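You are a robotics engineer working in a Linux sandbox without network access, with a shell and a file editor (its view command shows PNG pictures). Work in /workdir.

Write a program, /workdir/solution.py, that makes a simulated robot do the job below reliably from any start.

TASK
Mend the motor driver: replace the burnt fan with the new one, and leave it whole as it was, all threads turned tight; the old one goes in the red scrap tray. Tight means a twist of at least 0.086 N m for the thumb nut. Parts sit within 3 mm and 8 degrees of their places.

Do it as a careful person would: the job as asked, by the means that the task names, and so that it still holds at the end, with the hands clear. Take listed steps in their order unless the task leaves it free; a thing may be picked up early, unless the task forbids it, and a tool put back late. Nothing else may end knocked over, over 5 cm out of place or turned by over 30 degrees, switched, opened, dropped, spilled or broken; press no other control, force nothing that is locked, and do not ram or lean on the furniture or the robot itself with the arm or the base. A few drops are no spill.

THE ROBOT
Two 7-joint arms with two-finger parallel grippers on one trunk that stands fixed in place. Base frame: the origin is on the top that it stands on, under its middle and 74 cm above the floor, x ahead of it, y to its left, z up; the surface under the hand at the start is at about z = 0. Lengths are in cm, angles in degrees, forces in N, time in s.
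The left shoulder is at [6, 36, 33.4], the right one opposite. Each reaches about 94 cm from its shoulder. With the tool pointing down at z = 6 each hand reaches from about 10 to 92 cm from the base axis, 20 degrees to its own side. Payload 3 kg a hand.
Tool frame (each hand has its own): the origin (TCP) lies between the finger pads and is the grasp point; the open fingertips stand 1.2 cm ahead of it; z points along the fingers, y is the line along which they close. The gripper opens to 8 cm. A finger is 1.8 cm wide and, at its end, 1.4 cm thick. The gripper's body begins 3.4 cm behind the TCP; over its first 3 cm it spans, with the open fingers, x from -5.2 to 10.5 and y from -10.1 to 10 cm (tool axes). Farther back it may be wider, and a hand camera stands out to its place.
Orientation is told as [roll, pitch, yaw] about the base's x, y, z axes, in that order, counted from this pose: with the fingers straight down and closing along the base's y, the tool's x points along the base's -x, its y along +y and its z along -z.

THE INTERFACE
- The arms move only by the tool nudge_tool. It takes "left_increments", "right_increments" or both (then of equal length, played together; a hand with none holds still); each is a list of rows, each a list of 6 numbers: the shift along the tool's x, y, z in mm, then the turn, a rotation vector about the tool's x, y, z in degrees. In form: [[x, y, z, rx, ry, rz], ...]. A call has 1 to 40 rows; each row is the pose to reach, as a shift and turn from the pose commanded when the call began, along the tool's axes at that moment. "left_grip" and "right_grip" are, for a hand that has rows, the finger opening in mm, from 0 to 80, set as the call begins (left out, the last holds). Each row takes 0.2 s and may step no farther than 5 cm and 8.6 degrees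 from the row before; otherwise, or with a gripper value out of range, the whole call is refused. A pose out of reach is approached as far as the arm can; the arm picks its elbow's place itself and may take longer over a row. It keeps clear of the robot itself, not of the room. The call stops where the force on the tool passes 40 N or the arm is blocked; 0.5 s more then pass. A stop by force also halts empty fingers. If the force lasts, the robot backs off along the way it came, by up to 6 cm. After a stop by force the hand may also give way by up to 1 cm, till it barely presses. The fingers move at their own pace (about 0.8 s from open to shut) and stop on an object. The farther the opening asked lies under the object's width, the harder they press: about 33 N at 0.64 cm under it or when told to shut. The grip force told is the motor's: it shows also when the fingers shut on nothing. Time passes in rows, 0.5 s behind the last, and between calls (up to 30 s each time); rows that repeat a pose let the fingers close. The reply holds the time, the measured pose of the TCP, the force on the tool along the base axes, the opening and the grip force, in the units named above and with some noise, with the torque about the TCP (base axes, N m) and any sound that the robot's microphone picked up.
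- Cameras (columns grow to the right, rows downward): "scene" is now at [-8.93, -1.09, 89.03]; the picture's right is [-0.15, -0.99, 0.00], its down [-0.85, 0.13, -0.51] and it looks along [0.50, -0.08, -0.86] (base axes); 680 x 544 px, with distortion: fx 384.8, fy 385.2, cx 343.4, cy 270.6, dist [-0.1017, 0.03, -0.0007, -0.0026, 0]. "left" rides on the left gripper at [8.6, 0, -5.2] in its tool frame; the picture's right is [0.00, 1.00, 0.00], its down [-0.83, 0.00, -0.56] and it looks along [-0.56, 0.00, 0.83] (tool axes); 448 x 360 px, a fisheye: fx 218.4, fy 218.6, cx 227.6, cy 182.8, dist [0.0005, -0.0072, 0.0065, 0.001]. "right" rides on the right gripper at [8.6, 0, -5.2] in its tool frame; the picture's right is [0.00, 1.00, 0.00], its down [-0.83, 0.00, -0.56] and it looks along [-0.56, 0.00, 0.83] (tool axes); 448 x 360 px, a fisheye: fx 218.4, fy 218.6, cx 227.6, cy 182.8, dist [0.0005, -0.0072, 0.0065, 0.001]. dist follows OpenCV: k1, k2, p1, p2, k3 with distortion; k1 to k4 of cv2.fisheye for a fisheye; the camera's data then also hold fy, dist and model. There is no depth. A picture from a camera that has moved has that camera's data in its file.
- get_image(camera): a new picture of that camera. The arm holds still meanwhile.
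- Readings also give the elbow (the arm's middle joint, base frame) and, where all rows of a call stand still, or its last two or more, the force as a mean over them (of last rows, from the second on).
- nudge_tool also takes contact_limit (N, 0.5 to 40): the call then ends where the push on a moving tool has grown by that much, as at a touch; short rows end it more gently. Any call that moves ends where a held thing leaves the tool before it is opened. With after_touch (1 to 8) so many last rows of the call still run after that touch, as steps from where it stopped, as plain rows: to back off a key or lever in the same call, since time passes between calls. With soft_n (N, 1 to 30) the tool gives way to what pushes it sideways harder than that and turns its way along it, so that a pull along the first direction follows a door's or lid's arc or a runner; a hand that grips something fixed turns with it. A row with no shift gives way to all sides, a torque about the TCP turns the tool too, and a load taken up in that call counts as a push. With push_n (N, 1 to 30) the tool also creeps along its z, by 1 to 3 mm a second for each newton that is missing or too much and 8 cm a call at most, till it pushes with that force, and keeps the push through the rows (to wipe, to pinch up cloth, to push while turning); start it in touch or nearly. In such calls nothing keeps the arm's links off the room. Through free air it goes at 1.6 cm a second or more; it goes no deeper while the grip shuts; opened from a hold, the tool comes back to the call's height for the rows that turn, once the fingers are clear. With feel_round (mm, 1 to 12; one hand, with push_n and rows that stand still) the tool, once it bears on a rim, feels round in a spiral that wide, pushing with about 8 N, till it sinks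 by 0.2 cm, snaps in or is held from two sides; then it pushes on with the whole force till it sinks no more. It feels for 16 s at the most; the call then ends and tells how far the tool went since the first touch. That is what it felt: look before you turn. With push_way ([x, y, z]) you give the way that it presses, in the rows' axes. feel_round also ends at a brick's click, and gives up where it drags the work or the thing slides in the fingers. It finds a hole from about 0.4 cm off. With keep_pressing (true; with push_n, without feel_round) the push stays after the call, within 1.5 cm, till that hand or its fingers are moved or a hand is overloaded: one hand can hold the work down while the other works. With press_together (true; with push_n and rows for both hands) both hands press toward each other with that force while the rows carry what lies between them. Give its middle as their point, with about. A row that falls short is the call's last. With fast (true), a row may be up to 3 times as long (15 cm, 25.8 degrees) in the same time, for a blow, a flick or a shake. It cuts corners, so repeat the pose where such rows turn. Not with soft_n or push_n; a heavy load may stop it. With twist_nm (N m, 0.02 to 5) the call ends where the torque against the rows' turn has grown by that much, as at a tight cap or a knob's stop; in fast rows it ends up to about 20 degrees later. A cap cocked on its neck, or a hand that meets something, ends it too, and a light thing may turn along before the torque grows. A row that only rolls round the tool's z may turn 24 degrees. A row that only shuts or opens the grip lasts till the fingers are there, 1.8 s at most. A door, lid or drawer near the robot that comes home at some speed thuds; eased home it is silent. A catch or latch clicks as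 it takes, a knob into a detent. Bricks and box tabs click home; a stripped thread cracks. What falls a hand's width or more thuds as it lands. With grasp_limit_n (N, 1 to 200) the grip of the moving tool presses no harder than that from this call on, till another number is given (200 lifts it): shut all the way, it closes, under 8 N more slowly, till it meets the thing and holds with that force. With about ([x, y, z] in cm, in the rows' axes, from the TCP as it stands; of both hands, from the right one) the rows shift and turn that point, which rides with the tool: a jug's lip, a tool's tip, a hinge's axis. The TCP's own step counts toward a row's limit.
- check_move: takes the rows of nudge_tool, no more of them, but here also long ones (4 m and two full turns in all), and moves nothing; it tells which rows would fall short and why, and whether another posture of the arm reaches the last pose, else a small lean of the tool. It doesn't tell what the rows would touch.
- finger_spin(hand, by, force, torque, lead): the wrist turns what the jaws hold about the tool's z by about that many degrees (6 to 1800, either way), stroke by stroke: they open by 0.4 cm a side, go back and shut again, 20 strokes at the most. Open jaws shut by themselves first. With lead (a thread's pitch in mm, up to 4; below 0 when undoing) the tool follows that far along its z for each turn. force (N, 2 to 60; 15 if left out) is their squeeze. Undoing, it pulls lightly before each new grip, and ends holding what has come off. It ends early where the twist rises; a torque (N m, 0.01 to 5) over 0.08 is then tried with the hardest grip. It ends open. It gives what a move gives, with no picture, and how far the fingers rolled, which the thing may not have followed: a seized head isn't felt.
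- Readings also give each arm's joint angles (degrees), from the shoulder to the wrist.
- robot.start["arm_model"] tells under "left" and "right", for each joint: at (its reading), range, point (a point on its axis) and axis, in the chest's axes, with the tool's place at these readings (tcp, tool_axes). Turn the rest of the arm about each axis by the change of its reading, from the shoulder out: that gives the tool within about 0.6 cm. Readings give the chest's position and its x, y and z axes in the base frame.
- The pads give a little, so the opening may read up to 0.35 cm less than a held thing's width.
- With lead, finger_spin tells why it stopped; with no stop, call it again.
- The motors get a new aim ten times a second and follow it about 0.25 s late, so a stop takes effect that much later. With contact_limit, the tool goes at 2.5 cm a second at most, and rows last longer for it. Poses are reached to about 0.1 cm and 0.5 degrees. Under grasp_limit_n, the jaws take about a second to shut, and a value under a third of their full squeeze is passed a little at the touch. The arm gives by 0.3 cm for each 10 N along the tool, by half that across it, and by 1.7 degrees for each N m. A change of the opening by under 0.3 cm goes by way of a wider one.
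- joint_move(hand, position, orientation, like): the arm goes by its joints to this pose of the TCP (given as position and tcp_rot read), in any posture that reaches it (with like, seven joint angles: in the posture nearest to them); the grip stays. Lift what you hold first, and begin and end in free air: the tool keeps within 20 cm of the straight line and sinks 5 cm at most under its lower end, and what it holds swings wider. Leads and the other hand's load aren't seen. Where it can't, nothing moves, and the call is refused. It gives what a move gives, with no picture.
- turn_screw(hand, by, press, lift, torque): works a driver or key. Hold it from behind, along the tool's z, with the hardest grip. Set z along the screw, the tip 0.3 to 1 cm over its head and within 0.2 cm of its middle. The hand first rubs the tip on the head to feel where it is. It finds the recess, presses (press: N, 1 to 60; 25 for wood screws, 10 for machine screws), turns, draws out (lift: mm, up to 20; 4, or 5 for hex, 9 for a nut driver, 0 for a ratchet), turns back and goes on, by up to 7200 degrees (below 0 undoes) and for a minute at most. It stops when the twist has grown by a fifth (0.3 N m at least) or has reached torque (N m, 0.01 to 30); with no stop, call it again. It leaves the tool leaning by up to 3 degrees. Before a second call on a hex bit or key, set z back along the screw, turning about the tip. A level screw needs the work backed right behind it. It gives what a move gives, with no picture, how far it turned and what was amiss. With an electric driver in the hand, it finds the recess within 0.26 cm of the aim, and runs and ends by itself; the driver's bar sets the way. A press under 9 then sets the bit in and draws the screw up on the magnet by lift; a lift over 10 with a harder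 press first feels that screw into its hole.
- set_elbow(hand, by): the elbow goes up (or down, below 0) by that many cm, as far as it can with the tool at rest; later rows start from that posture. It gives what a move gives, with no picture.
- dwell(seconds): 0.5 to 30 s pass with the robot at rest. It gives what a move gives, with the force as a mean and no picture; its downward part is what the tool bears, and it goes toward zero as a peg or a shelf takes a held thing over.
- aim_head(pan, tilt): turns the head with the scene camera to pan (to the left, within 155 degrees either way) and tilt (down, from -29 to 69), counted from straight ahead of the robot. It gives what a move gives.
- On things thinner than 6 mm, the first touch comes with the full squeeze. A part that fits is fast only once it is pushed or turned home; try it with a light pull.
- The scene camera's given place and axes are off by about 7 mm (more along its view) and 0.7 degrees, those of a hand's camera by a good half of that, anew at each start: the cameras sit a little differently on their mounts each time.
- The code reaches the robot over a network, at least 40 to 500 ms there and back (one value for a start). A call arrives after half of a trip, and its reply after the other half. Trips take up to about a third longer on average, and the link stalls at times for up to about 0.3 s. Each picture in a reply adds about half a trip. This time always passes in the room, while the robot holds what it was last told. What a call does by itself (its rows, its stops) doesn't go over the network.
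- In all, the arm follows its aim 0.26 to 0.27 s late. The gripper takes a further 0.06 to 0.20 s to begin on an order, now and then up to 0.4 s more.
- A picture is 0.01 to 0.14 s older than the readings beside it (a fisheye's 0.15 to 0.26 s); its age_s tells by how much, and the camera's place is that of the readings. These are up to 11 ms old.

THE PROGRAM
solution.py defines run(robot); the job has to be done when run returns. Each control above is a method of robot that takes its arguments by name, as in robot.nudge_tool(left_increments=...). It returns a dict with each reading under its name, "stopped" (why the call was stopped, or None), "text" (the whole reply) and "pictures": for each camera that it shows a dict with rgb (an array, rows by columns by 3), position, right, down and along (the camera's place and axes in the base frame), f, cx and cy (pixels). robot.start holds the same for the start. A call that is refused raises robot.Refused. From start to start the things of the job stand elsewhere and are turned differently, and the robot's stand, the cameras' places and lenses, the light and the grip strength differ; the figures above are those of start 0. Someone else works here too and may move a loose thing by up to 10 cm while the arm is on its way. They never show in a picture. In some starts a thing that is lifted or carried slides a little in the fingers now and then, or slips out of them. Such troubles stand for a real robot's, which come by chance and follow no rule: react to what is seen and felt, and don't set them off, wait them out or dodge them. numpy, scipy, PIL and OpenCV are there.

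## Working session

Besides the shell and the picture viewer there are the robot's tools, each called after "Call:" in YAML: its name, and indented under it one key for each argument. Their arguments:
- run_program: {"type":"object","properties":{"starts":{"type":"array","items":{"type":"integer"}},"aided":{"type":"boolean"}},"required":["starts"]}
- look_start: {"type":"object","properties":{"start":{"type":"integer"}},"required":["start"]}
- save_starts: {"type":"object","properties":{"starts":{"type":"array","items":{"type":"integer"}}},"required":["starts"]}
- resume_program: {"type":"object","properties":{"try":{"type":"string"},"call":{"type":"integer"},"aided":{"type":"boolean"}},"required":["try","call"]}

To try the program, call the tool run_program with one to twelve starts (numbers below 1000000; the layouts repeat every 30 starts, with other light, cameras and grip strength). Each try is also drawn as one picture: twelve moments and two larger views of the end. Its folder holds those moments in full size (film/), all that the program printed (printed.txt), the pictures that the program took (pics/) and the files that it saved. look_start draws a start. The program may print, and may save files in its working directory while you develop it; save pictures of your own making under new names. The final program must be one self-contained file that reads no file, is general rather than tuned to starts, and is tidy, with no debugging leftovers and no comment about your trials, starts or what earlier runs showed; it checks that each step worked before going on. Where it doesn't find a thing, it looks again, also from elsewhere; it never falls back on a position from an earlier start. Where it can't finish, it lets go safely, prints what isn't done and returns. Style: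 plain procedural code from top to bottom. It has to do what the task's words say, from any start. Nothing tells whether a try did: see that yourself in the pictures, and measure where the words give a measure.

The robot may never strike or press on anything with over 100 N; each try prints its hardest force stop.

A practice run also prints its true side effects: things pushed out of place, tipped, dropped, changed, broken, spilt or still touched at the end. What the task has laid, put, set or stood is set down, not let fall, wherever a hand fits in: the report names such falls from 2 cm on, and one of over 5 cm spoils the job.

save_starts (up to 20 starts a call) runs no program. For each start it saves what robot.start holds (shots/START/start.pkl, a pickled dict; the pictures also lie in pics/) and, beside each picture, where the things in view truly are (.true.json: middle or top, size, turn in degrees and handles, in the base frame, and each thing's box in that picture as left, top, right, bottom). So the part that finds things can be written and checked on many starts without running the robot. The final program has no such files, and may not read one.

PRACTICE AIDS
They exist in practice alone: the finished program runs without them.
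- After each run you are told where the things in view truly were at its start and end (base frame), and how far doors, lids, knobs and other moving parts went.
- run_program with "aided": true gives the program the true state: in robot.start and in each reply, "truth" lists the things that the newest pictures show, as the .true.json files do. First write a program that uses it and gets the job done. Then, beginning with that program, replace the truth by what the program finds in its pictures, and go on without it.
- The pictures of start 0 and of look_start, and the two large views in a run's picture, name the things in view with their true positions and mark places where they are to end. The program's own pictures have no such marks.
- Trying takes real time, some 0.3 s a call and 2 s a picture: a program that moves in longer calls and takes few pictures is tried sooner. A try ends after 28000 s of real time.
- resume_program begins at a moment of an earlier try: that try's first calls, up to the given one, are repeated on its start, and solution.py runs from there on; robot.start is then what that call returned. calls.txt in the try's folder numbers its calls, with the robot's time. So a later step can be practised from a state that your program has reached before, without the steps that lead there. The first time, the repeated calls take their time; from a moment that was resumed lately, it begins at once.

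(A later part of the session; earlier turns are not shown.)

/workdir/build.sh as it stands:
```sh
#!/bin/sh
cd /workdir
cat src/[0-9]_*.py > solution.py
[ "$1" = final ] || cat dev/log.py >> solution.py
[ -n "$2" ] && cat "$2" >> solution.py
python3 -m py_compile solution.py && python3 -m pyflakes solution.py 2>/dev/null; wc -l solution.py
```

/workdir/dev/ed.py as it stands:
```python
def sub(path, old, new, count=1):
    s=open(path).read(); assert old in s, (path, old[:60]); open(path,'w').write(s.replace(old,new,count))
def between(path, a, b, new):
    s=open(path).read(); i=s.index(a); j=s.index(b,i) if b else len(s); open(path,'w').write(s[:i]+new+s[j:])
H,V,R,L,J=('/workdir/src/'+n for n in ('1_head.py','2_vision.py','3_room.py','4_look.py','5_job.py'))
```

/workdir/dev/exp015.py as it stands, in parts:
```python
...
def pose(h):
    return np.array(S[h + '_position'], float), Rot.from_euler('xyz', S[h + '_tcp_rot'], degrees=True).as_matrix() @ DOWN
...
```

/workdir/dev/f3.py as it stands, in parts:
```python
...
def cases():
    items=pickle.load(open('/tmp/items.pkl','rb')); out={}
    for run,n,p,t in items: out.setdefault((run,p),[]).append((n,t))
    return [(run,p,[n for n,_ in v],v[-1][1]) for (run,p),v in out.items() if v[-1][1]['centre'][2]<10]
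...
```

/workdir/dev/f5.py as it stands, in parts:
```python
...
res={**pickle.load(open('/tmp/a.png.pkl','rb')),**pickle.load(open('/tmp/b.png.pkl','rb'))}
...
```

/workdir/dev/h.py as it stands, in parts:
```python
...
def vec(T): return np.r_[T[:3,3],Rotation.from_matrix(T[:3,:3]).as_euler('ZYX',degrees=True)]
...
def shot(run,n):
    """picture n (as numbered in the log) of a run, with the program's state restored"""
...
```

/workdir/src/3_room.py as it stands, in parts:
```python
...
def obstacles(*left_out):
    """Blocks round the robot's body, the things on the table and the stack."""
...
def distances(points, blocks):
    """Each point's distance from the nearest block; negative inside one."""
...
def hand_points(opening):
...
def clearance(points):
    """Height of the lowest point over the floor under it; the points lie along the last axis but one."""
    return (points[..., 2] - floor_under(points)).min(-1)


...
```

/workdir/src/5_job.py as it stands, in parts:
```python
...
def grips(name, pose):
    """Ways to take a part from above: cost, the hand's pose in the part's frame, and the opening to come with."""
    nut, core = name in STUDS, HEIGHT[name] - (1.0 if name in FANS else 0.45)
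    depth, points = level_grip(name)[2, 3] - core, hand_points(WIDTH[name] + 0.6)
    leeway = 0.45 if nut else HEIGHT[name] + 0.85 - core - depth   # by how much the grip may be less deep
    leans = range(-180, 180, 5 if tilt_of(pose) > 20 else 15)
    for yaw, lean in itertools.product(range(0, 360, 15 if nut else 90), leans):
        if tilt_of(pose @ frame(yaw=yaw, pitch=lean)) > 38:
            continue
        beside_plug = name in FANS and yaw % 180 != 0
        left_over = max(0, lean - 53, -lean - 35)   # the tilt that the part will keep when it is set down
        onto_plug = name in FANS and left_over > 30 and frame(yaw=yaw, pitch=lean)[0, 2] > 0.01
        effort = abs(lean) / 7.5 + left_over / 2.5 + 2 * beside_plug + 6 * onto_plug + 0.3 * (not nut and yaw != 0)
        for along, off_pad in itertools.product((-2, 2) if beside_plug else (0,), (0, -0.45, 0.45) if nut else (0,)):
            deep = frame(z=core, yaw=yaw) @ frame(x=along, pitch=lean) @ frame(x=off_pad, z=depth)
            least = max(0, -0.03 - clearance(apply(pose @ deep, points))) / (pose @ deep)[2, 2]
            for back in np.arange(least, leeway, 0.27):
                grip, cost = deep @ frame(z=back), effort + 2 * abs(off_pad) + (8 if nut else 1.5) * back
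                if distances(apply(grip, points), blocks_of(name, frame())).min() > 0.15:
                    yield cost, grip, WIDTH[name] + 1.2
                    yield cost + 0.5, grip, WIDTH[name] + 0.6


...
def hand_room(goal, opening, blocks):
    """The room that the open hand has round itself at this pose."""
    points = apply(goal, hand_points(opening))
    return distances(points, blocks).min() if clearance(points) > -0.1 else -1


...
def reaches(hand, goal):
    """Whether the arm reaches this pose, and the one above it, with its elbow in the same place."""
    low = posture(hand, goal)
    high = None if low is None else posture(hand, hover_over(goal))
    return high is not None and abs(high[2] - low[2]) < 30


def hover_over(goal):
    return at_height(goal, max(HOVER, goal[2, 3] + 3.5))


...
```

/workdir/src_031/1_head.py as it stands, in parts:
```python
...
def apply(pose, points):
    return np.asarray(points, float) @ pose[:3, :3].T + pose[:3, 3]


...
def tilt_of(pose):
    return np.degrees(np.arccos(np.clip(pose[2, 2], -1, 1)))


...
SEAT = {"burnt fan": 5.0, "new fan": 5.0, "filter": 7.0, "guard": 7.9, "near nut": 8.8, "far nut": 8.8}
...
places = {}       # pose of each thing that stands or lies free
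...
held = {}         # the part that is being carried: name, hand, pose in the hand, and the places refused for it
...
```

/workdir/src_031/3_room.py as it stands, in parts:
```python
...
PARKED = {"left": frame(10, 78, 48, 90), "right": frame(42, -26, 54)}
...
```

```bash
cd /workdir/dev && cat > v2.py <<'EOF'
from f5 import *
for run,name,ns,t in cases():
    if (run[9:],name) not in (('12','guard'),): continue
    shot(run,ns[0]); held.clear()
    for k in list(places):
        if k in SEAT and k!='new fan': del places[k]
    places[name]=pose=res[run,name]; blocks=obstacles(name); out=[]
    for cost,grip,op in grips(name,pose):
        goal=pose@grip; pts=apply(goal,hand_points(op)); d=distances(pts,blocks)
        out.append((d.min(),clearance(pts),cost,vec(goal).round(1),op,hand_points(op)[d.argmin()].round(1),goal))
    out.sort(key=lambda o:-o[0]); print(run,name,vec(pose).round(1),len(out))
    for o in out[:40]: print('  room %.2f clear %.2f cost %.1f'%o[:3],*o[3:6],[bool(reaches(h,o[6])) for h in PARKED],'hover %.1f'%hand_room(hover_over(o[6]),o[4],blocks))
EOF
OMP_NUM_THREADS=1 python3 v2.py; cut -c1-220 /tmp/k1_after.txt | tail -n +13
```

```text
024_start12 guard [12.2  5.5  0.1 33.3  0.   0. ] 20
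  room 0.01 clear 0.32 cost 2.7 [  11.9    5.3    1.7 -146.7   15.     0. ] 6.2 [-10.5   2.2   5.2] [True, True] hover 2.8
  room 0.01 clear 0.32 cost 3.2 [  11.9    5.3    1.7 -146.7   15.     0. ] 5.6 [-10.5   2.2   5.2] [True, True] hover 2.8
  room -0.07 clear 0.06 cost 2.3 [  12.     5.4    1.5 -146.7   15.     0. ] 6.2 [-10.5   2.2   5.2] [True, True] hover 2.9
  room -0.07 clear 0.06 cost 2.8 [  12.     5.4    1.5 -146.7   15.     0. ] 5.6 [-10.5   2.2   5.2] [True, True] hover 2.9
  room -0.23 clear 0.32 cost 2.9 [12.5  5.7  1.7 33.3 15.   0. ] 5.6 [ 0.9 -4.9  1.7] [True, True] hover 3.1
  room -0.37 clear -0.43 cost 2.4 [12.5  5.7  1.7 33.3 15.   0. ] 6.2 [ 0.9 -5.   0.8] [True, True] hover 3.1
  room -0.46 clear 0.06 cost 2.5 [12.4  5.6  1.5 33.3 15.   0. ] 5.6 [ 0.9 -4.9  1.7] [True, True] hover 3.0
  room -0.49 clear -0.69 cost 2.0 [12.4  5.6  1.5 33.3 15.   0. ] 6.2 [ 0.9 -5.2  1.7] [True, True] hover 3.0
  room -1.07 clear 0.55 cost 0.4 [12.2  5.5  1.8 33.3  0.   0. ] 6.2 [-10.5   2.2   5.2] [True, True] hover 0.8
  room -1.07 clear 0.55 cost 0.9 [12.2  5.5  1.8 33.3  0.   0. ] 5.6 [-10.5   2.2   5.2] [True, True] hover 0.8
  room -1.12 clear 0.28 cost 0.0 [12.2  5.5  1.5 33.3  0.   0. ] 6.2 [-10.5   2.2   5.2] [True, True] hover 0.8
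  room -1.12 clear 0.28 cost 0.5 [12.2  5.5  1.5 33.3  0.   0. ] 5.6 [-10.5   2.2   5.2] [True, True] hover 0.8
  room -3.20 clear 0.06 cost 2.0 [ 12.    5.4   1.5  33.3 -15.    0. ] 6.2 [-10.5   2.2  10. ] [False, False] hover -1.2
  room -3.20 clear 0.06 cost 2.5 [ 12.    5.4   1.5  33.3 -15.    0. ] 5.6 [-10.5   2.2  10. ] [False, False] hover -1.2
  room -3.21 clear 0.32 cost 2.4 [ 11.9   5.3   1.7  33.3 -15.    0. ] 6.2 [-10.5   2.2  10. ] [False, False] hover -1.3
  room -3.21 clear 0.32 cost 2.9 [ 11.9   5.3   1.7  33.3 -15.    0. ] 5.6 [-10.5   2.2  10. ] [False, False] hover -1.3
  room -4.32 clear -0.03 cost 4.5 [  11.7    5.2    1.5 -146.7   30.     0. ] 6.2 [ 3.1 -4.3 28. ] [True, True] hover -3.1
  room -4.32 clear -0.03 cost 5.0 [  11.7    5.2    1.5 -146.7   30.     0. ] 5.6 [ 3.1 -4.3 28. ] [True, True] hover -3.1
  room -4.53 clear -0.03 cost 4.2 [ 11.7   5.2   1.5  33.3 -30.    0. ] 6.2 [-10.5   2.2   7.5] [False, False] hover -3.1
  room -4.53 clear -0.03 cost 4.7 [ 11.7   5.2   1.5  33.3 -30.    0. ] 5.6 [-10.5   2.2   7.5] [False, False] hover -3.1
```

```bash
cd /workdir && python3 - <<'EOF'
exec(open('/workdir/dev/ed.py').read())
sub(J,'''    leans = range(-180, 180, 5 if tilt_of(pose) > 20 else 15)
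''','''    leans = range(-180, 180, 5) if tilt_of(pose) > 20 else (-30, -22, -15, 0, 15, 22, 30)
''')
EOF
cd dev; OMP_NUM_THREADS=1 python3 v2.py | head -4
(OMP_NUM_THREADS=1 timeout 520 python3 k1.py 12 21 > /tmp/k1_a.txt 2>&1 &) ; OMP_NUM_THREADS=1 timeout 520 python3 k1.py 21 30 > /tmp/k1_b.txt 2>&1; sleep 15; cut -c1-220 /tmp/k1_a.txt /tmp/k1_b.txt
```

```text
024_start12 guard [12.2  5.5  0.1 33.3  0.   0. ] 32
  room 0.01 clear 0.32 cost 2.7 [  11.9    5.3    1.7 -146.7   15.     0. ] 6.2 [-10.5   2.2   5.2] [True, True] hover 2.8
  room 0.01 clear 0.32 cost 3.2 [  11.9    5.3    1.7 -146.7   15.     0. ] 5.6 [-10.5   2.2   5.2] [True, True] hover 2.8
  room -0.07 clear 0.06 cost 2.3 [  12.     5.4    1.5 -146.7   15.     0. ] 6.2 [-10.5   2.2   5.2] [True, True] hover 2.9
12 [] put(30,14) > put(30,0) > put(22,-4) > put(30,-8) > put(22,-23) > | scrap off 0.0 body 10.9 | > l 15 > put(34,20) > l 0 > l 0 > l 0 > l 0 > l 0 cpu 37
13 [] put(22,6) > put(40,0) > put(44,14) > put(42,-8) > put(29,-12) > | scrap off 0.0 body 23.7 | > l 0 > l 0 > l 0 > l 0 > l 0 cpu 35
14 [] put(22,2) > put(40,-2) > put(32,-4) > put(42,20) > put(28,-19) > | scrap off 0.0 body 17.8 | > l 15 > put(20,-4) > l 0 > l 0 > l 0 > l 0 > l 0 cpu 46
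15 [] put(22,2) > put(40,-6) > put(20,-6) > put(44,-12) > put(29,-20) > | scrap off 0.0 body 18.6 | > l 0 > l 0 > l 0 > l 0 > l 0 cpu 36
16 [] put(36,-2) > put(40,0) > put(28,-4) > put(16,6) > put(22,-18) > | scrap off 0.0 body 14.4 | > l 0 > l 0 > l 0 > l 0 > l 0 cpu 43
17 [] put(22,2) > put(22,-4) > put(30,-10) > put(20,-12) > put(31,-22) > | scrap off 0.0 body 19.1 | > l -15 > put(32,16) > l 0 > l 0 > l 0 > l 0 > l 0 cpu 35
18 [] put(18,-10) > put(30,-18) > put(24,-14) > put(16,-2) > put(22,-29) > | scrap off 1.0 body 8.4 | > l 0 > l 0 > l 0 > l 0 > l 0 cpu 46
19 [] put(22,6) > put(22,0) > put(32,-4) > put(20,-8) > put(30,-20) > | scrap off 0.0 body 19.5 | > l 0 > l 0 > l 0 > l 0 > l 0 cpu 42
20 [] put(16,-4) > put(32,-18) > put(16,4) > put(34,-26) > put(22,-21) > | scrap off 0.0 body 12.0 | > r 0 > put(36,24) > l 0 > l 0 > l 0 > l 0 > l 0 cpu 43
21 [] put(36,4) > put(36,-10) > put(26,-14) > put(16,-4) > put(31,-25) > | scrap off 0.0 body 17.5 | > r 0 > put(34,12) > l 0 > l 0 > l 0 > l 0 > l 0 cpu 38
22 [] put(36,-2) > put(40,0) > put(28,-4) > put(16,6) > put(31,-22) > | scrap off 0.0 body 19.3 | > l 0 > l 0 > l 0 > l 0 > l 0 cpu 42
23 [] put(22,2) > put(40,-6) > put(22,-8) > put(40,16) > put(31,-19) > | scrap off 0.0 body 20.6 | > r 0 > put(32,18) > l 0 > l 0 > l 0 > l 0 > l 0 cpu 39
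24 [] put(36,14) > put(36,-2) > put(28,-4) > put(16,6) > put(30,-22) > | scrap off 0.0 body 18.8 | > r 15 > put(36,22) > l 0 > l 0 > l 0 > l 0 > l 0 cpu 48
25 [] put(22,-4) > put(40,-10) > put(20,4) > put(20,-12) > put(29,-25) > | scrap off 0.0 body 15.9 | > l 0 > l 0 > l 0 > l 0 > l 0 cpu 33
26 [] put(22,2) > put(22,-4) > put(32,-10) > put(40,-16) > put(28,-24) > | scrap off 0.0 body 15.7 | > l 15 > put(22,-10) > l 0 > l 0 > l 0 > l 0 > l 0 cpu 36
27 [] put(22,-8) > put(40,-16) > put(44,-2) > put(22,-18) > put(36,-35) > | scrap off 0.0 body 20.5 | > l 0 > l 0 > l 0 > l 0 > l 0 cpu 36
28 [] put(36,-2) > put(28,-8) > put(16,6) > put(22,-4) > put(25,-23) > | scrap off 0.0 body 13.3 | > r 0 > put(34,-10) > l 0 > l 0 > l 0 > l 0 > l 0 cpu 47
29 [] put(22,6) > put(40,0) > put(22,-4) > put(32,-4) > put(31,-19) > | scrap off 0.0 body 20.4 | > r 0 > put(40,20) > l 0 > l 0 > l 0 > l 0 > l 0 cpu 44
```

```bash
cd /workdir && python3 - <<'EOF'
exec(open('/workdir/dev/ed.py').read())
sub(J,'''    leans = range(-180, 180, 5) if tilt_of(pose) > 20 else (-30, -22, -15, 0, 15, 22, 30)
''','''    leans = range(-180, 180, 5 if tilt_of(pose) > 20 else 15)
''')
EOF
./build.sh final; python3 dev/lint.py solution.py -s | grep -v "shadows name"; awk 'length>120' solution.py; grep -n "truth\|open(\|pickle\|_time" solution.py; cp solution.py /workdir/dev/final_a.py
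```

```text
1646 solution.py
unused []
unused local name in leave
long lines []
716:    def is_open(a, b):
724:    if is_open(begin, end):
731:        if way[-1] in reached or (len(way) > 1 and not is_open(stops[way[-2]][1], here)):
```

Call:
run_program:
  starts: [108,118,119,100,101,102,103,104,105,106,107,109]

```text
start 108: the program ran to its end; ended at 1293 s after 451 calls; force stops 0; side effects: none; picture: runs/032_start108/film.png
truly, at the start (base frame, cm): new fan middle [34.8, 32.1, 1.0], turned -148.0 degrees; dust filter middle [27.1, -3.7, 7.4], turned -90.0 degrees; fan guard middle [27.1, -3.7, 8.3], turned -90.0 degrees; thumb nut middle [25.1, -1.7, 9.5], turned -90.0 degrees; thumb nut middle [29.1, -5.7, 9.5], turned -90.0 degrees; burnt fan middle [26.7, -3.7, 6.0], turned -90.0 degrees; red scrap tray top [21.8, -29.5, 0.4], turned -81.0 degrees; motor driver leaflet middle [49.4, -14.7, 13.3], turned -77.0 degrees; new fan rotor middle [35.0, 31.7, 1.0], turned to -0.0 degrees (shut 0.0, open 360.0); spares tray middle [27.4, 26.3, 0.7], turned -61.0 degrees
truly, at the end (base frame, cm): new fan middle [26.7, -3.7, 6.0], turned -91.0 degrees; dust filter middle [27.1, -3.7, 7.4], turned -90.0 degrees; fan guard middle [27.1, -3.7, 8.3], turned -90.0 degrees; thumb nut middle [25.1, -1.6, 9.5], turned 62.0 degrees; thumb nut middle [29.1, -5.6, 9.5], turned 53.0 degrees; burnt fan middle [23.3, -29.1, 1.4], turned 129.0 degrees; red scrap tray top [21.8, -29.5, 0.4], turned -81.0 degrees
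truly, parts that move: new fan rotor turns from 0 (shut) to 360 (open) degrees: -0 at the start, -1.2 to 20.7 on the way, 20.6 at the end; burnt fan rotor turns from 0 (shut) to 360 (open) degrees: 0 at the start, 0 to 0 on the way, 0 at the end
The driver is mended.

start 118: the program ran to its end; ended at 1382 s after 544 calls; force stops 0; side effects: none; picture: runs/032_start118/film.png
truly, at the start (base frame, cm): new fan middle [20.8, 23.5, 1.0], turned -105.0 degrees; dust filter middle [27.1, 6.3, 7.4], turned -90.0 degrees; fan guard middle [27.1, 6.3, 8.3], turned -90.0 degrees; thumb nut middle [25.1, 8.3, 9.5], turned -90.0 degrees; thumb nut middle [29.1, 4.3, 9.5], turned -90.0 degrees; burnt fan middle [26.7, 6.3, 6.0], turned -90.0 degrees; red scrap tray top [24.8, -23.0, 0.4], turned -94.0 degrees; motor driver leaflet middle [51.5, 8.6, 13.3], turned -72.0 degrees; new fan rotor middle [21.2, 23.4, 1.0], turned to -0.0 degrees (shut 0.0, open 360.0); motor driver middle [26.0, 8.8, 4.8], turned -90.0 degrees; spares tray middle [19.8, 36.8, 0.7], turned -92.0 degrees
truly, at the end (base frame, cm): new fan middle [26.7, 6.4, 6.0], turned -90.0 degrees; dust filter middle [27.2, 6.3, 7.4], turned -90.0 degrees; fan guard middle [27.2, 6.3, 8.3], turned -89.0 degrees; thumb nut middle [25.1, 8.4, 9.5], turned 71.0 degrees; thumb nut middle [29.1, 4.4, 9.5], turned 92.0 degrees; burnt fan middle [24.3, -22.9, 1.4], turned -94.0 degrees; red scrap tray top [24.8, -23.0, 0.4], turned -94.0 degrees
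truly, parts that move: new fan rotor turns from 0 (shut) to 360 (open) degrees: -0 at the start, -1.1 to -0 on the way, -0.4 at the end; burnt fan rotor turns from 0 (shut) to 360 (open) degrees: 0 at the start, 0 to 0 on the way, 0 at the end
Setback: the new fan doesn't go down on the studs.
Setback: the near nut has slipped out of the fingers.
The driver is mended.

start 119: the program ran to its end; ended at 1006 s after 357 calls; force stops 0; side effects: none; picture: runs/032_start119/film.png
truly, at the start (base frame, cm): new fan middle [16.4, 21.4, 1.0], turned 68.0 degrees; dust filter middle [32.1, 6.3, 7.4], turned -90.0 degrees; fan guard middle [32.1, 6.3, 8.3], turned -90.0 degrees; thumb nut middle [30.1, 8.3, 9.5], turned -90.0 degrees; thumb nut middle [34.1, 4.3, 9.5], turned -90.0 degrees; burnt fan middle [31.7, 6.3, 6.0], turned -90.0 degrees; red scrap tray top [30.9, -19.3, 0.4], turned -86.0 degrees; motor driver leaflet middle [54.1, -5.9, 13.3], turned -97.0 degrees; scrap tray middle [30.9, -19.3, 1.5], turned -86.0 degrees; spares tray middle [26.6, 33.5, 0.7], turned -90.0 degrees; motor driver middle [31.0, 8.8, 4.8], turned -90.0 degrees
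truly, at the end (base frame, cm): new fan middle [31.7, 6.3, 6.0], turned -90.0 degrees; dust filter middle [38.9, -4.8, 0.5], turned 0.0 degrees; fan guard middle [22.0, -2.1, 0.5], turned -90.0 degrees; thumb nut middle [22.0, 6.0, 0.7], turned 94.0 degrees; thumb nut middle [40.1, 0.0, 0.7], turned 85.0 degrees; burnt fan middle [30.4, -19.3, 1.4], turned -86.0 degrees; red scrap tray top [30.9, -19.3, 0.4], turned -86.0 degrees
truly, parts that move: new fan rotor turns from 0 (shut) to 360 (open) degrees: -0 at the start, -18.9 to -0 on the way, -18.9 at the end; burnt fan rotor turns from 0 (shut) to 360 (open) degrees: 0 at the start, 0 to 0 on the way, 0 at the end
Setback: the filter has been moved.
Setback: no hand reaches the filter.
Setback: no hand reaches the filter.
Setback: no hand reaches the filter.
Setback: no hand reaches the filter.
Setback: no hand reaches the filter.
Setback: no hand reaches the filter.
Not done: put on the filter, put on the guard, put on the far nut, put on the near nut, leave the driver

start 100: the program ran to its end; ended at 1345 s after 501 calls; force stops 0; side effects: none; picture: runs/032_start100/film.png
truly, at the start (base frame, cm): new fan middle [25.2, 25.5, 1.4], turned -79.0 degrees; dust filter middle [27.1, -3.7, 7.4], turned -90.0 degrees; fan guard middle [27.1, -3.7, 8.3], turned -90.0 degrees; thumb nut middle [25.1, -1.7, 9.5], turned -90.0 degrees; thumb nut middle [29.1, -5.7, 9.5], turned -90.0 degrees; burnt fan middle [26.7, -3.7, 6.0], turned -90.0 degrees; red scrap tray top [25.1, -22.1, 0.4], turned -81.0 degrees; motor driver leaflet middle [49.5, -2.1, 13.3], turned -89.0 degrees; scrap tray middle [25.1, -22.1, 1.5], turned -81.0 degrees; new fan rotor middle [25.6, 25.6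, 1.4], turned to -0.0 degrees (shut 0.0, open 360.0); spares tray middle [25.2, 25.5, 0.7], turned -87.0 degrees
truly, at the end (base frame, cm): new fan middle [26.7, -3.7, 6.0], turned -91.0 degrees; dust filter middle [27.1, -3.7, 7.4], turned -91.0 degrees; fan guard middle [27.1, -3.7, 8.3], turned -90.0 degrees; thumb nut middle [25.1, -1.6, 9.5], turned 72.0 degrees; thumb nut middle [29.1, -5.7, 9.5], turned 69.0 degrees; burnt fan middle [24.6, -22.1, 1.4], turned -81.0 degrees; red scrap tray top [25.1, -22.1, 0.4], turned -81.0 degrees
truly, parts that move: new fan rotor turns from 0 (shut) to 360 (open) degrees: -0 at the start, -31.8 to -0 on the way, -31.8 at the end; burnt fan rotor turns from 0 (shut) to 360 (open) degrees: 0 at the start, 0 to 0 on the way, 0 at the end
The driver is mended.

start 101: the program ran to its end; ended at 923 s after 320 calls; force stops 0; side effects: none; picture: runs/032_start101/film.png
truly, at the start (base frame, cm): new fan middle [9.3, 20.4, 1.0], turned 49.0 degrees; dust filter middle [27.1, -3.7, 7.4], turned -90.0 degrees; fan guard middle [27.1, -3.7, 8.3], turned -90.0 degrees; thumb nut middle [25.1, -1.7, 9.5], turned -90.0 degrees; thumb nut middle [29.1, -5.7, 9.5], turned -90.0 degrees; burnt fan middle [26.7, -3.7, 6.0], turned -90.0 degrees; red scrap tray top [23.5, -22.0, 0.4], turned -62.0 degrees; motor driver leaflet middle [49.9, 5.5, 13.3], turned -73.0 degrees; motor driver middle [26.0, -1.2, 4.8], turned -90.0 degrees; spares tray middle [26.0, 22.8, 0.7], turned -90.0 degrees; scrap tray middle [23.5, -22.0, 1.5], turned -62.0 degrees
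truly, at the end (base frame, cm): new fan middle [2.7, 19.7, 1.0], turned 43.0 degrees; dust filter middle [40.0, -18.0, 0.5], turned -90.0 degrees; fan guard middle [16.0, -4.0, 0.5], turned -91.0 degrees; thumb nut middle [36.0, -11.9, 0.7], turned 89.0 degrees; thumb nut middle [34.0, -18.0, 0.7], turned 89.0 degrees; burnt fan middle [22.9, -22.1, 1.4], turned -92.0 degrees; red scrap tray top [23.5, -22.0, 0.4], turned -62.0 degrees
truly, parts that move: new fan rotor turns from 0 (shut) to 360 (open) degrees: -0 at the start, -0.2 to -0 on the way, -0.2 at the end; burnt fan rotor turns from 0 (shut) to 360 (open) degrees: 0 at the start, 0 to 0 on the way, 0 at the end
Setback: the filter has slipped out of the fingers.
Setback: the fingers missed the new fan.
Setback: no hand reaches the new fan.
Setback: no hand reaches the new fan.
Setback: no hand reaches the new fan.
Setback: no hand reaches the new fan.
Setback: no hand reaches the new fan.
Setback: no hand reaches the new fan.
Not done: put on the new fan, put on the filter, put on the guard, put on the far nut, put on the near nut, leave the driver

start 102: the program ran to its end; ended at 1454 s after 522 calls; force stops 0; side effects: none; picture: runs/032_start102/film.png
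truly, at the start (base frame, cm): new fan middle [30.7, 24.0, 1.0], turned 9.0 degrees; dust filter middle [22.1, 6.3, 7.4], turned -90.0 degrees; fan guard middle [22.1, 6.3, 8.3], turned -90.0 degrees; thumb nut middle [20.1, 8.3, 9.5], turned -90.0 degrees; thumb nut middle [24.1, 4.3, 9.5], turned -90.0 degrees; burnt fan middle [21.7, 6.3, 6.0], turned -90.0 degrees; red scrap tray top [21.9, -23.0, 0.4], turned -57.0 degrees; motor driver leaflet middle [48.9, 9.6, 13.3], turned -100.0 degrees; new fan rotor middle [30.6, 24.4, 1.0], turned to -0.0 degrees (shut 0.0, open 360.0); scrap tray middle [21.9, -23.0, 1.5], turned -57.0 degrees
truly, at the end (base frame, cm): new fan middle [21.8, 6.4, 6.0], turned -90.0 degrees; dust filter middle [22.2, 6.3, 7.4], turned -90.0 degrees; fan guard middle [22.2, 6.3, 8.3], turned -90.0 degrees; thumb nut middle [20.1, 8.4, 9.5], turned 63.0 degrees; thumb nut middle [24.1, 4.4, 9.5], turned 38.0 degrees; burnt fan middle [22.4, -22.5, 1.4], turned -87.0 degrees; red scrap tray top [21.9, -23.0, 0.4], turned -57.0 degrees
truly, parts that move: new fan rotor turns from 0 (shut) to 360 (open) degrees: -0 at the start, -7.3 to 5.8 on the way, 5.7 at the end; burnt fan rotor turns from 0 (shut) to 360 (open) degrees: 0 at the start, 0 to 0 on the way, 0 at the end
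Setback: the filter has slipped out of the fingers.
Setback: the new fan doesn't go down on the studs.
Setback: the far nut has slipped out of the fingers.
The driver is mended.

start 103: the program ran to its end; ended at 1343 s after 488 calls; force stops 0; side effects: none; picture: runs/032_start103/film.png
truly, at the start (base frame, cm): new fan middle [41.5, 35.7, 1.0], turned 72.0 degrees; dust filter middle [32.1, 6.3, 7.4], turned -90.0 degrees; fan guard middle [32.1, 6.3, 8.3], turned -90.0 degrees; thumb nut middle [30.1, 8.3, 9.5], turned -90.0 degrees; thumb nut middle [34.1, 4.3, 9.5], turned -90.0 degrees; burnt fan middle [31.7, 6.3, 6.0], turned -90.0 degrees; red scrap tray top [28.7, -11.9, 0.4], turned -98.0 degrees; motor driver leaflet middle [59.9, 14.4, 13.3], turned -94.0 degrees; new fan rotor middle [41.1, 35.8, 1.0], turned to -0.0 degrees (shut 0.0, open 360.0); motor driver middle [31.0, 8.8, 4.8], turned -90.0 degrees; spares tray middle [27.3, 28.9, 0.7], turned -93.0 degrees; scrap tray middle [28.7, -11.9, 1.5], turned -98.0 degrees
truly, at the end (base frame, cm): new fan middle [31.8, 6.3, 6.0], turned -90.0 degrees; dust filter middle [32.2, 6.4, 7.4], turned -90.0 degrees; fan guard middle [32.1, 6.3, 8.3], turned -90.0 degrees; thumb nut middle [30.1, 8.3, 9.5], turned 63.0 degrees; thumb nut middle [34.1, 4.3, 9.5], turned 40.0 degrees; burnt fan middle [28.2, -11.7, 1.4], turned -98.0 degrees; red scrap tray top [28.7, -11.9, 0.4], turned -98.0 degrees
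truly, parts that move: new fan rotor turns from 0 (shut) to 360 (open) degrees: -0 at the start, -0 to 8.7 on the way, 8.7 at the end; burnt fan rotor turns from 0 (shut) to 360 (open) degrees: 0 at the start, 0 to 0 on the way, 0 at the end
Setback: the new fan has been moved.
The driver is mended.

start 104: the program ran to its end; ended at 1308 s after 479 calls; force stops 0; side effects: none; picture: runs/032_start104/film.png
truly, at the start (base frame, cm): new fan middle [20.0, 10.4, 1.0], turned 177.0 degrees; dust filter middle [32.1, 6.3, 7.4], turned -90.0 degrees; fan guard middle [32.1, 6.3, 8.3], turned -90.0 degrees; thumb nut middle [30.1, 8.3, 9.5], turned -90.0 degrees; thumb nut middle [34.1, 4.3, 9.5], turned -90.0 degrees; burnt fan middle [31.7, 6.3, 6.0], turned -90.0 degrees; red scrap tray top [27.6, -18.8, 0.4], turned -101.0 degrees; motor driver leaflet middle [56.4, -3.3, 13.3], turned -95.0 degrees; spares tray middle [35.3, 34.9, 0.7], turned -105.0 degrees; motor driver middle [31.0, 8.8, 4.8], turned -90.0 degrees
truly, at the end (base frame, cm): new fan middle [31.6, 6.4, 6.0], turned -90.0 degrees; dust filter middle [32.1, 6.4, 7.4], turned -91.0 degrees; fan guard middle [32.0, 6.4, 8.3], turned -91.0 degrees; thumb nut middle [30.0, 8.4, 9.5], turned 67.0 degrees; thumb nut middle [34.0, 4.4, 9.5], turned 55.0 degrees; burnt fan middle [27.1, -18.6, 1.4], turned -101.0 degrees; red scrap tray top [27.6, -18.8, 0.4], turned -101.0 degrees
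truly, parts that move: new fan rotor turns from 0 (shut) to 360 (open) degrees: 0 at the start, -5.3 to 0 on the way, -5.3 at the end; burnt fan rotor turns from 0 (shut) to 360 (open) degrees: 0 at the start, 0 to 0 on the way, 0 at the end
The driver is mended.

start 105: the program ran to its end; ended at 1186 s after 459 calls; force stops 0; side effects: none; picture: runs/032_start105/film.png
truly, at the start (base frame, cm): new fan middle [41.0, 23.9, 1.0], turned -90.0 degrees; dust filter middle [32.1, 1.3, 7.4], turned -90.0 degrees; fan guard middle [32.1, 1.3, 8.3], turned -90.0 degrees; thumb nut middle [30.1, 3.3, 9.5], turned -90.0 degrees; thumb nut middle [34.1, -0.7, 9.5], turned -90.0 degrees; burnt fan middle [31.7, 1.3, 6.0], turned -90.0 degrees; red scrap tray top [29.4, -20.5, 0.4], turned -102.0 degrees; motor driver leaflet middle [58.9, 3.0, 13.3], turned -82.0 degrees; new fan rotor middle [41.4, 23.9, 1.0], turned to 0.0 degrees (shut 0.0, open 360.0); motor driver middle [31.0, 3.8, 4.8], turned -90.0 degrees; spares tray middle [25.0, 21.6, 0.7], turned -56.0 degrees
truly, at the end (base frame, cm): new fan middle [31.7, 1.3, 6.0], turned -90.0 degrees; dust filter middle [32.2, 1.3, 7.4], turned -90.0 degrees; fan guard middle [32.2, 1.3, 8.3], turned -90.0 degrees; thumb nut middle [30.1, 3.3, 9.5], turned 64.0 degrees; thumb nut middle [34.1, -0.7, 9.5], turned 37.0 degrees; burnt fan middle [28.9, -20.4, 1.4], turned -101.0 degrees; red scrap tray top [29.4, -20.5, 0.4], turned -102.0 degrees
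truly, parts that move: new fan rotor turns from 0 (shut) to 360 (open) degrees: 0 at the start, -2.5 to 0 on the way, -2.5 at the end; burnt fan rotor turns from 0 (shut) to 360 (open) degrees: 0 at the start, 0 to 0 on the way, 0 at the end
Setback: the filter has slipped out of the fingers.
The driver is mended.

start 106: the program ran to its end; ended at 1243 s after 450 calls; force stops 0; side effects: none; picture: runs/032_start106/film.png
truly, at the start (base frame, cm): new fan middle [38.9, 19.4, 1.0], turned 125.0 degrees; dust filter middle [27.1, 6.3, 7.4], turned -90.0 degrees; fan guard middle [27.1, 6.3, 8.3], turned -90.0 degrees; thumb nut middle [25.1, 8.3, 9.5], turned -90.0 degrees; thumb nut middle [29.1, 4.3, 9.5], turned -90.0 degrees; burnt fan middle [26.7, 6.3, 6.0], turned -90.0 degrees; red scrap tray top [22.0, -18.4, 0.4], turned -76.0 degrees; motor driver leaflet middle [55.5, 6.9, 13.3], turned -90.0 degrees; new fan rotor middle [38.6, 19.2, 1.0], turned to 0.0 degrees (shut 0.0, open 360.0); spares tray middle [30.8, 37.0, 0.7], turned -88.0 degrees
truly, at the end (base frame, cm): new fan middle [26.7, 6.4, 6.0], turned -91.0 degrees; dust filter middle [27.2, 6.3, 7.4], turned -91.0 degrees; fan guard middle [27.1, 6.3, 8.3], turned -91.0 degrees; thumb nut middle [25.1, 8.4, 9.5], turned 71.0 degrees; thumb nut middle [29.1, 4.4, 9.5], turned 46.0 degrees; burnt fan middle [21.6, -18.4, 1.4], turned -106.0 degrees; red scrap tray top [22.0, -18.4, 0.4], turned -76.0 degrees
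truly, parts that move: new fan rotor turns from 0 (shut) to 360 (open) degrees: 0 at the start, -13.4 to 0.1 on the way, -13.4 at the end; burnt fan rotor turns from 0 (shut) to 360 (open) degrees: 0 at the start, 0 to 0 on the way, 0 at the end
The driver is mended.

start 107: the program ran to its end; ended at 1276 s after 494 calls; force stops 0; side effects: none; picture: runs/032_start107/film.png
truly, at the start (base frame, cm): new fan middle [31.0, 17.8, 1.0], turned 82.0 degrees; dust filter middle [32.1, 1.3, 7.4], turned -90.0 degrees; fan guard middle [32.1, 1.3, 8.3], turned -90.0 degrees; thumb nut middle [30.1, 3.3, 9.5], turned -90.0 degrees; thumb nut middle [34.1, -0.7, 9.5], turned -90.0 degrees; burnt fan middle [31.7, 1.3, 6.0], turned -90.0 degrees; red scrap tray top [31.0, -22.6, 0.4], turned -84.0 degrees; motor driver leaflet middle [51.7, -1.0, 13.3], turned -94.0 degrees; scrap tray middle [31.0, -22.6, 1.5], turned -84.0 degrees; new fan rotor middle [30.6, 17.9, 1.0], turned to -0.0 degrees (shut 0.0, open 360.0); spares tray middle [30.7, 31.7, 0.7], turned -95.0 degrees; motor driver middle [31.0, 3.8, 4.8], turned -90.0 degrees
truly, at the end (base frame, cm): new fan middle [31.7, 1.3, 6.0], turned -91.0 degrees; dust filter middle [32.0, 1.3, 7.4], turned -91.0 degrees; fan guard middle [32.0, 1.3, 8.3], turned -91.0 degrees; thumb nut middle [30.0, 3.4, 9.5], turned 57.0 degrees; thumb nut middle [34.0, -0.7, 9.5], turned 57.0 degrees; burnt fan middle [30.5, -22.7, 1.4], turned -84.0 degrees; red scrap tray top [31.0, -22.6, 0.4], turned -84.0 degrees
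truly, parts that move: new fan rotor turns from 0 (shut) to 360 (open) degrees: -0 at the start, -15 to -0 on the way, -15 at the end; burnt fan rotor turns from 0 (shut) to 360 (open) degrees: 0 at the start, 0 to 0 on the way, 0 at the end
The driver is mended.

start 109: the program ran to its end; ended at 1250 s after 469 calls; force stops 0; side effects: none; picture: runs/032_start109/film.png
truly, at the start (base frame, cm): new fan middle [33.2, 23.1, 1.0], turned 160.0 degrees; dust filter middle [32.1, 6.3, 7.4], turned -90.0 degrees; fan guard middle [32.1, 6.3, 8.3], turned -90.0 degrees; thumb nut middle [30.1, 8.3, 9.5], turned -90.0 degrees; thumb nut middle [34.1, 4.3, 9.5], turned -90.0 degrees; burnt fan middle [31.7, 6.3, 6.0], turned -90.0 degrees; red scrap tray top [30.0, -19.8, 0.4], turned -103.0 degrees; spares tray middle [36.0, 34.9, 0.7], turned -86.0 degrees; motor driver leaflet middle [52.0, -6.0, 13.3], turned -89.0 degrees; new fan rotor middle [33.1, 22.7, 1.0], turned to 0.0 degrees (shut 0.0, open 360.0); motor driver middle [31.0, 8.8, 4.8], turned -90.0 degrees
truly, at the end (base frame, cm): new fan middle [31.7, 6.5, 6.0], turned -90.0 degrees; dust filter middle [32.1, 6.4, 7.4], turned -90.0 degrees; fan guard middle [32.1, 6.4, 8.3], turned -90.0 degrees; thumb nut middle [30.1, 8.5, 9.5], turned -116.0 degrees; thumb nut middle [34.1, 4.5, 9.5], turned 60.0 degrees; burnt fan middle [29.5, -19.6, 1.4], turned -103.0 degrees; red scrap tray top [30.0, -19.8, 0.4], turned -103.0 degrees
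truly, parts that move: new fan rotor turns from 0 (shut) to 360 (open) degrees: 0 at the start, -9.8 to 0.1 on the way, -9.8 at the end; burnt fan rotor turns from 0 (shut) to 360 (open) degrees: 0 at the start, 0 to 0 on the way, 0 at the end
The driver is mended.
```

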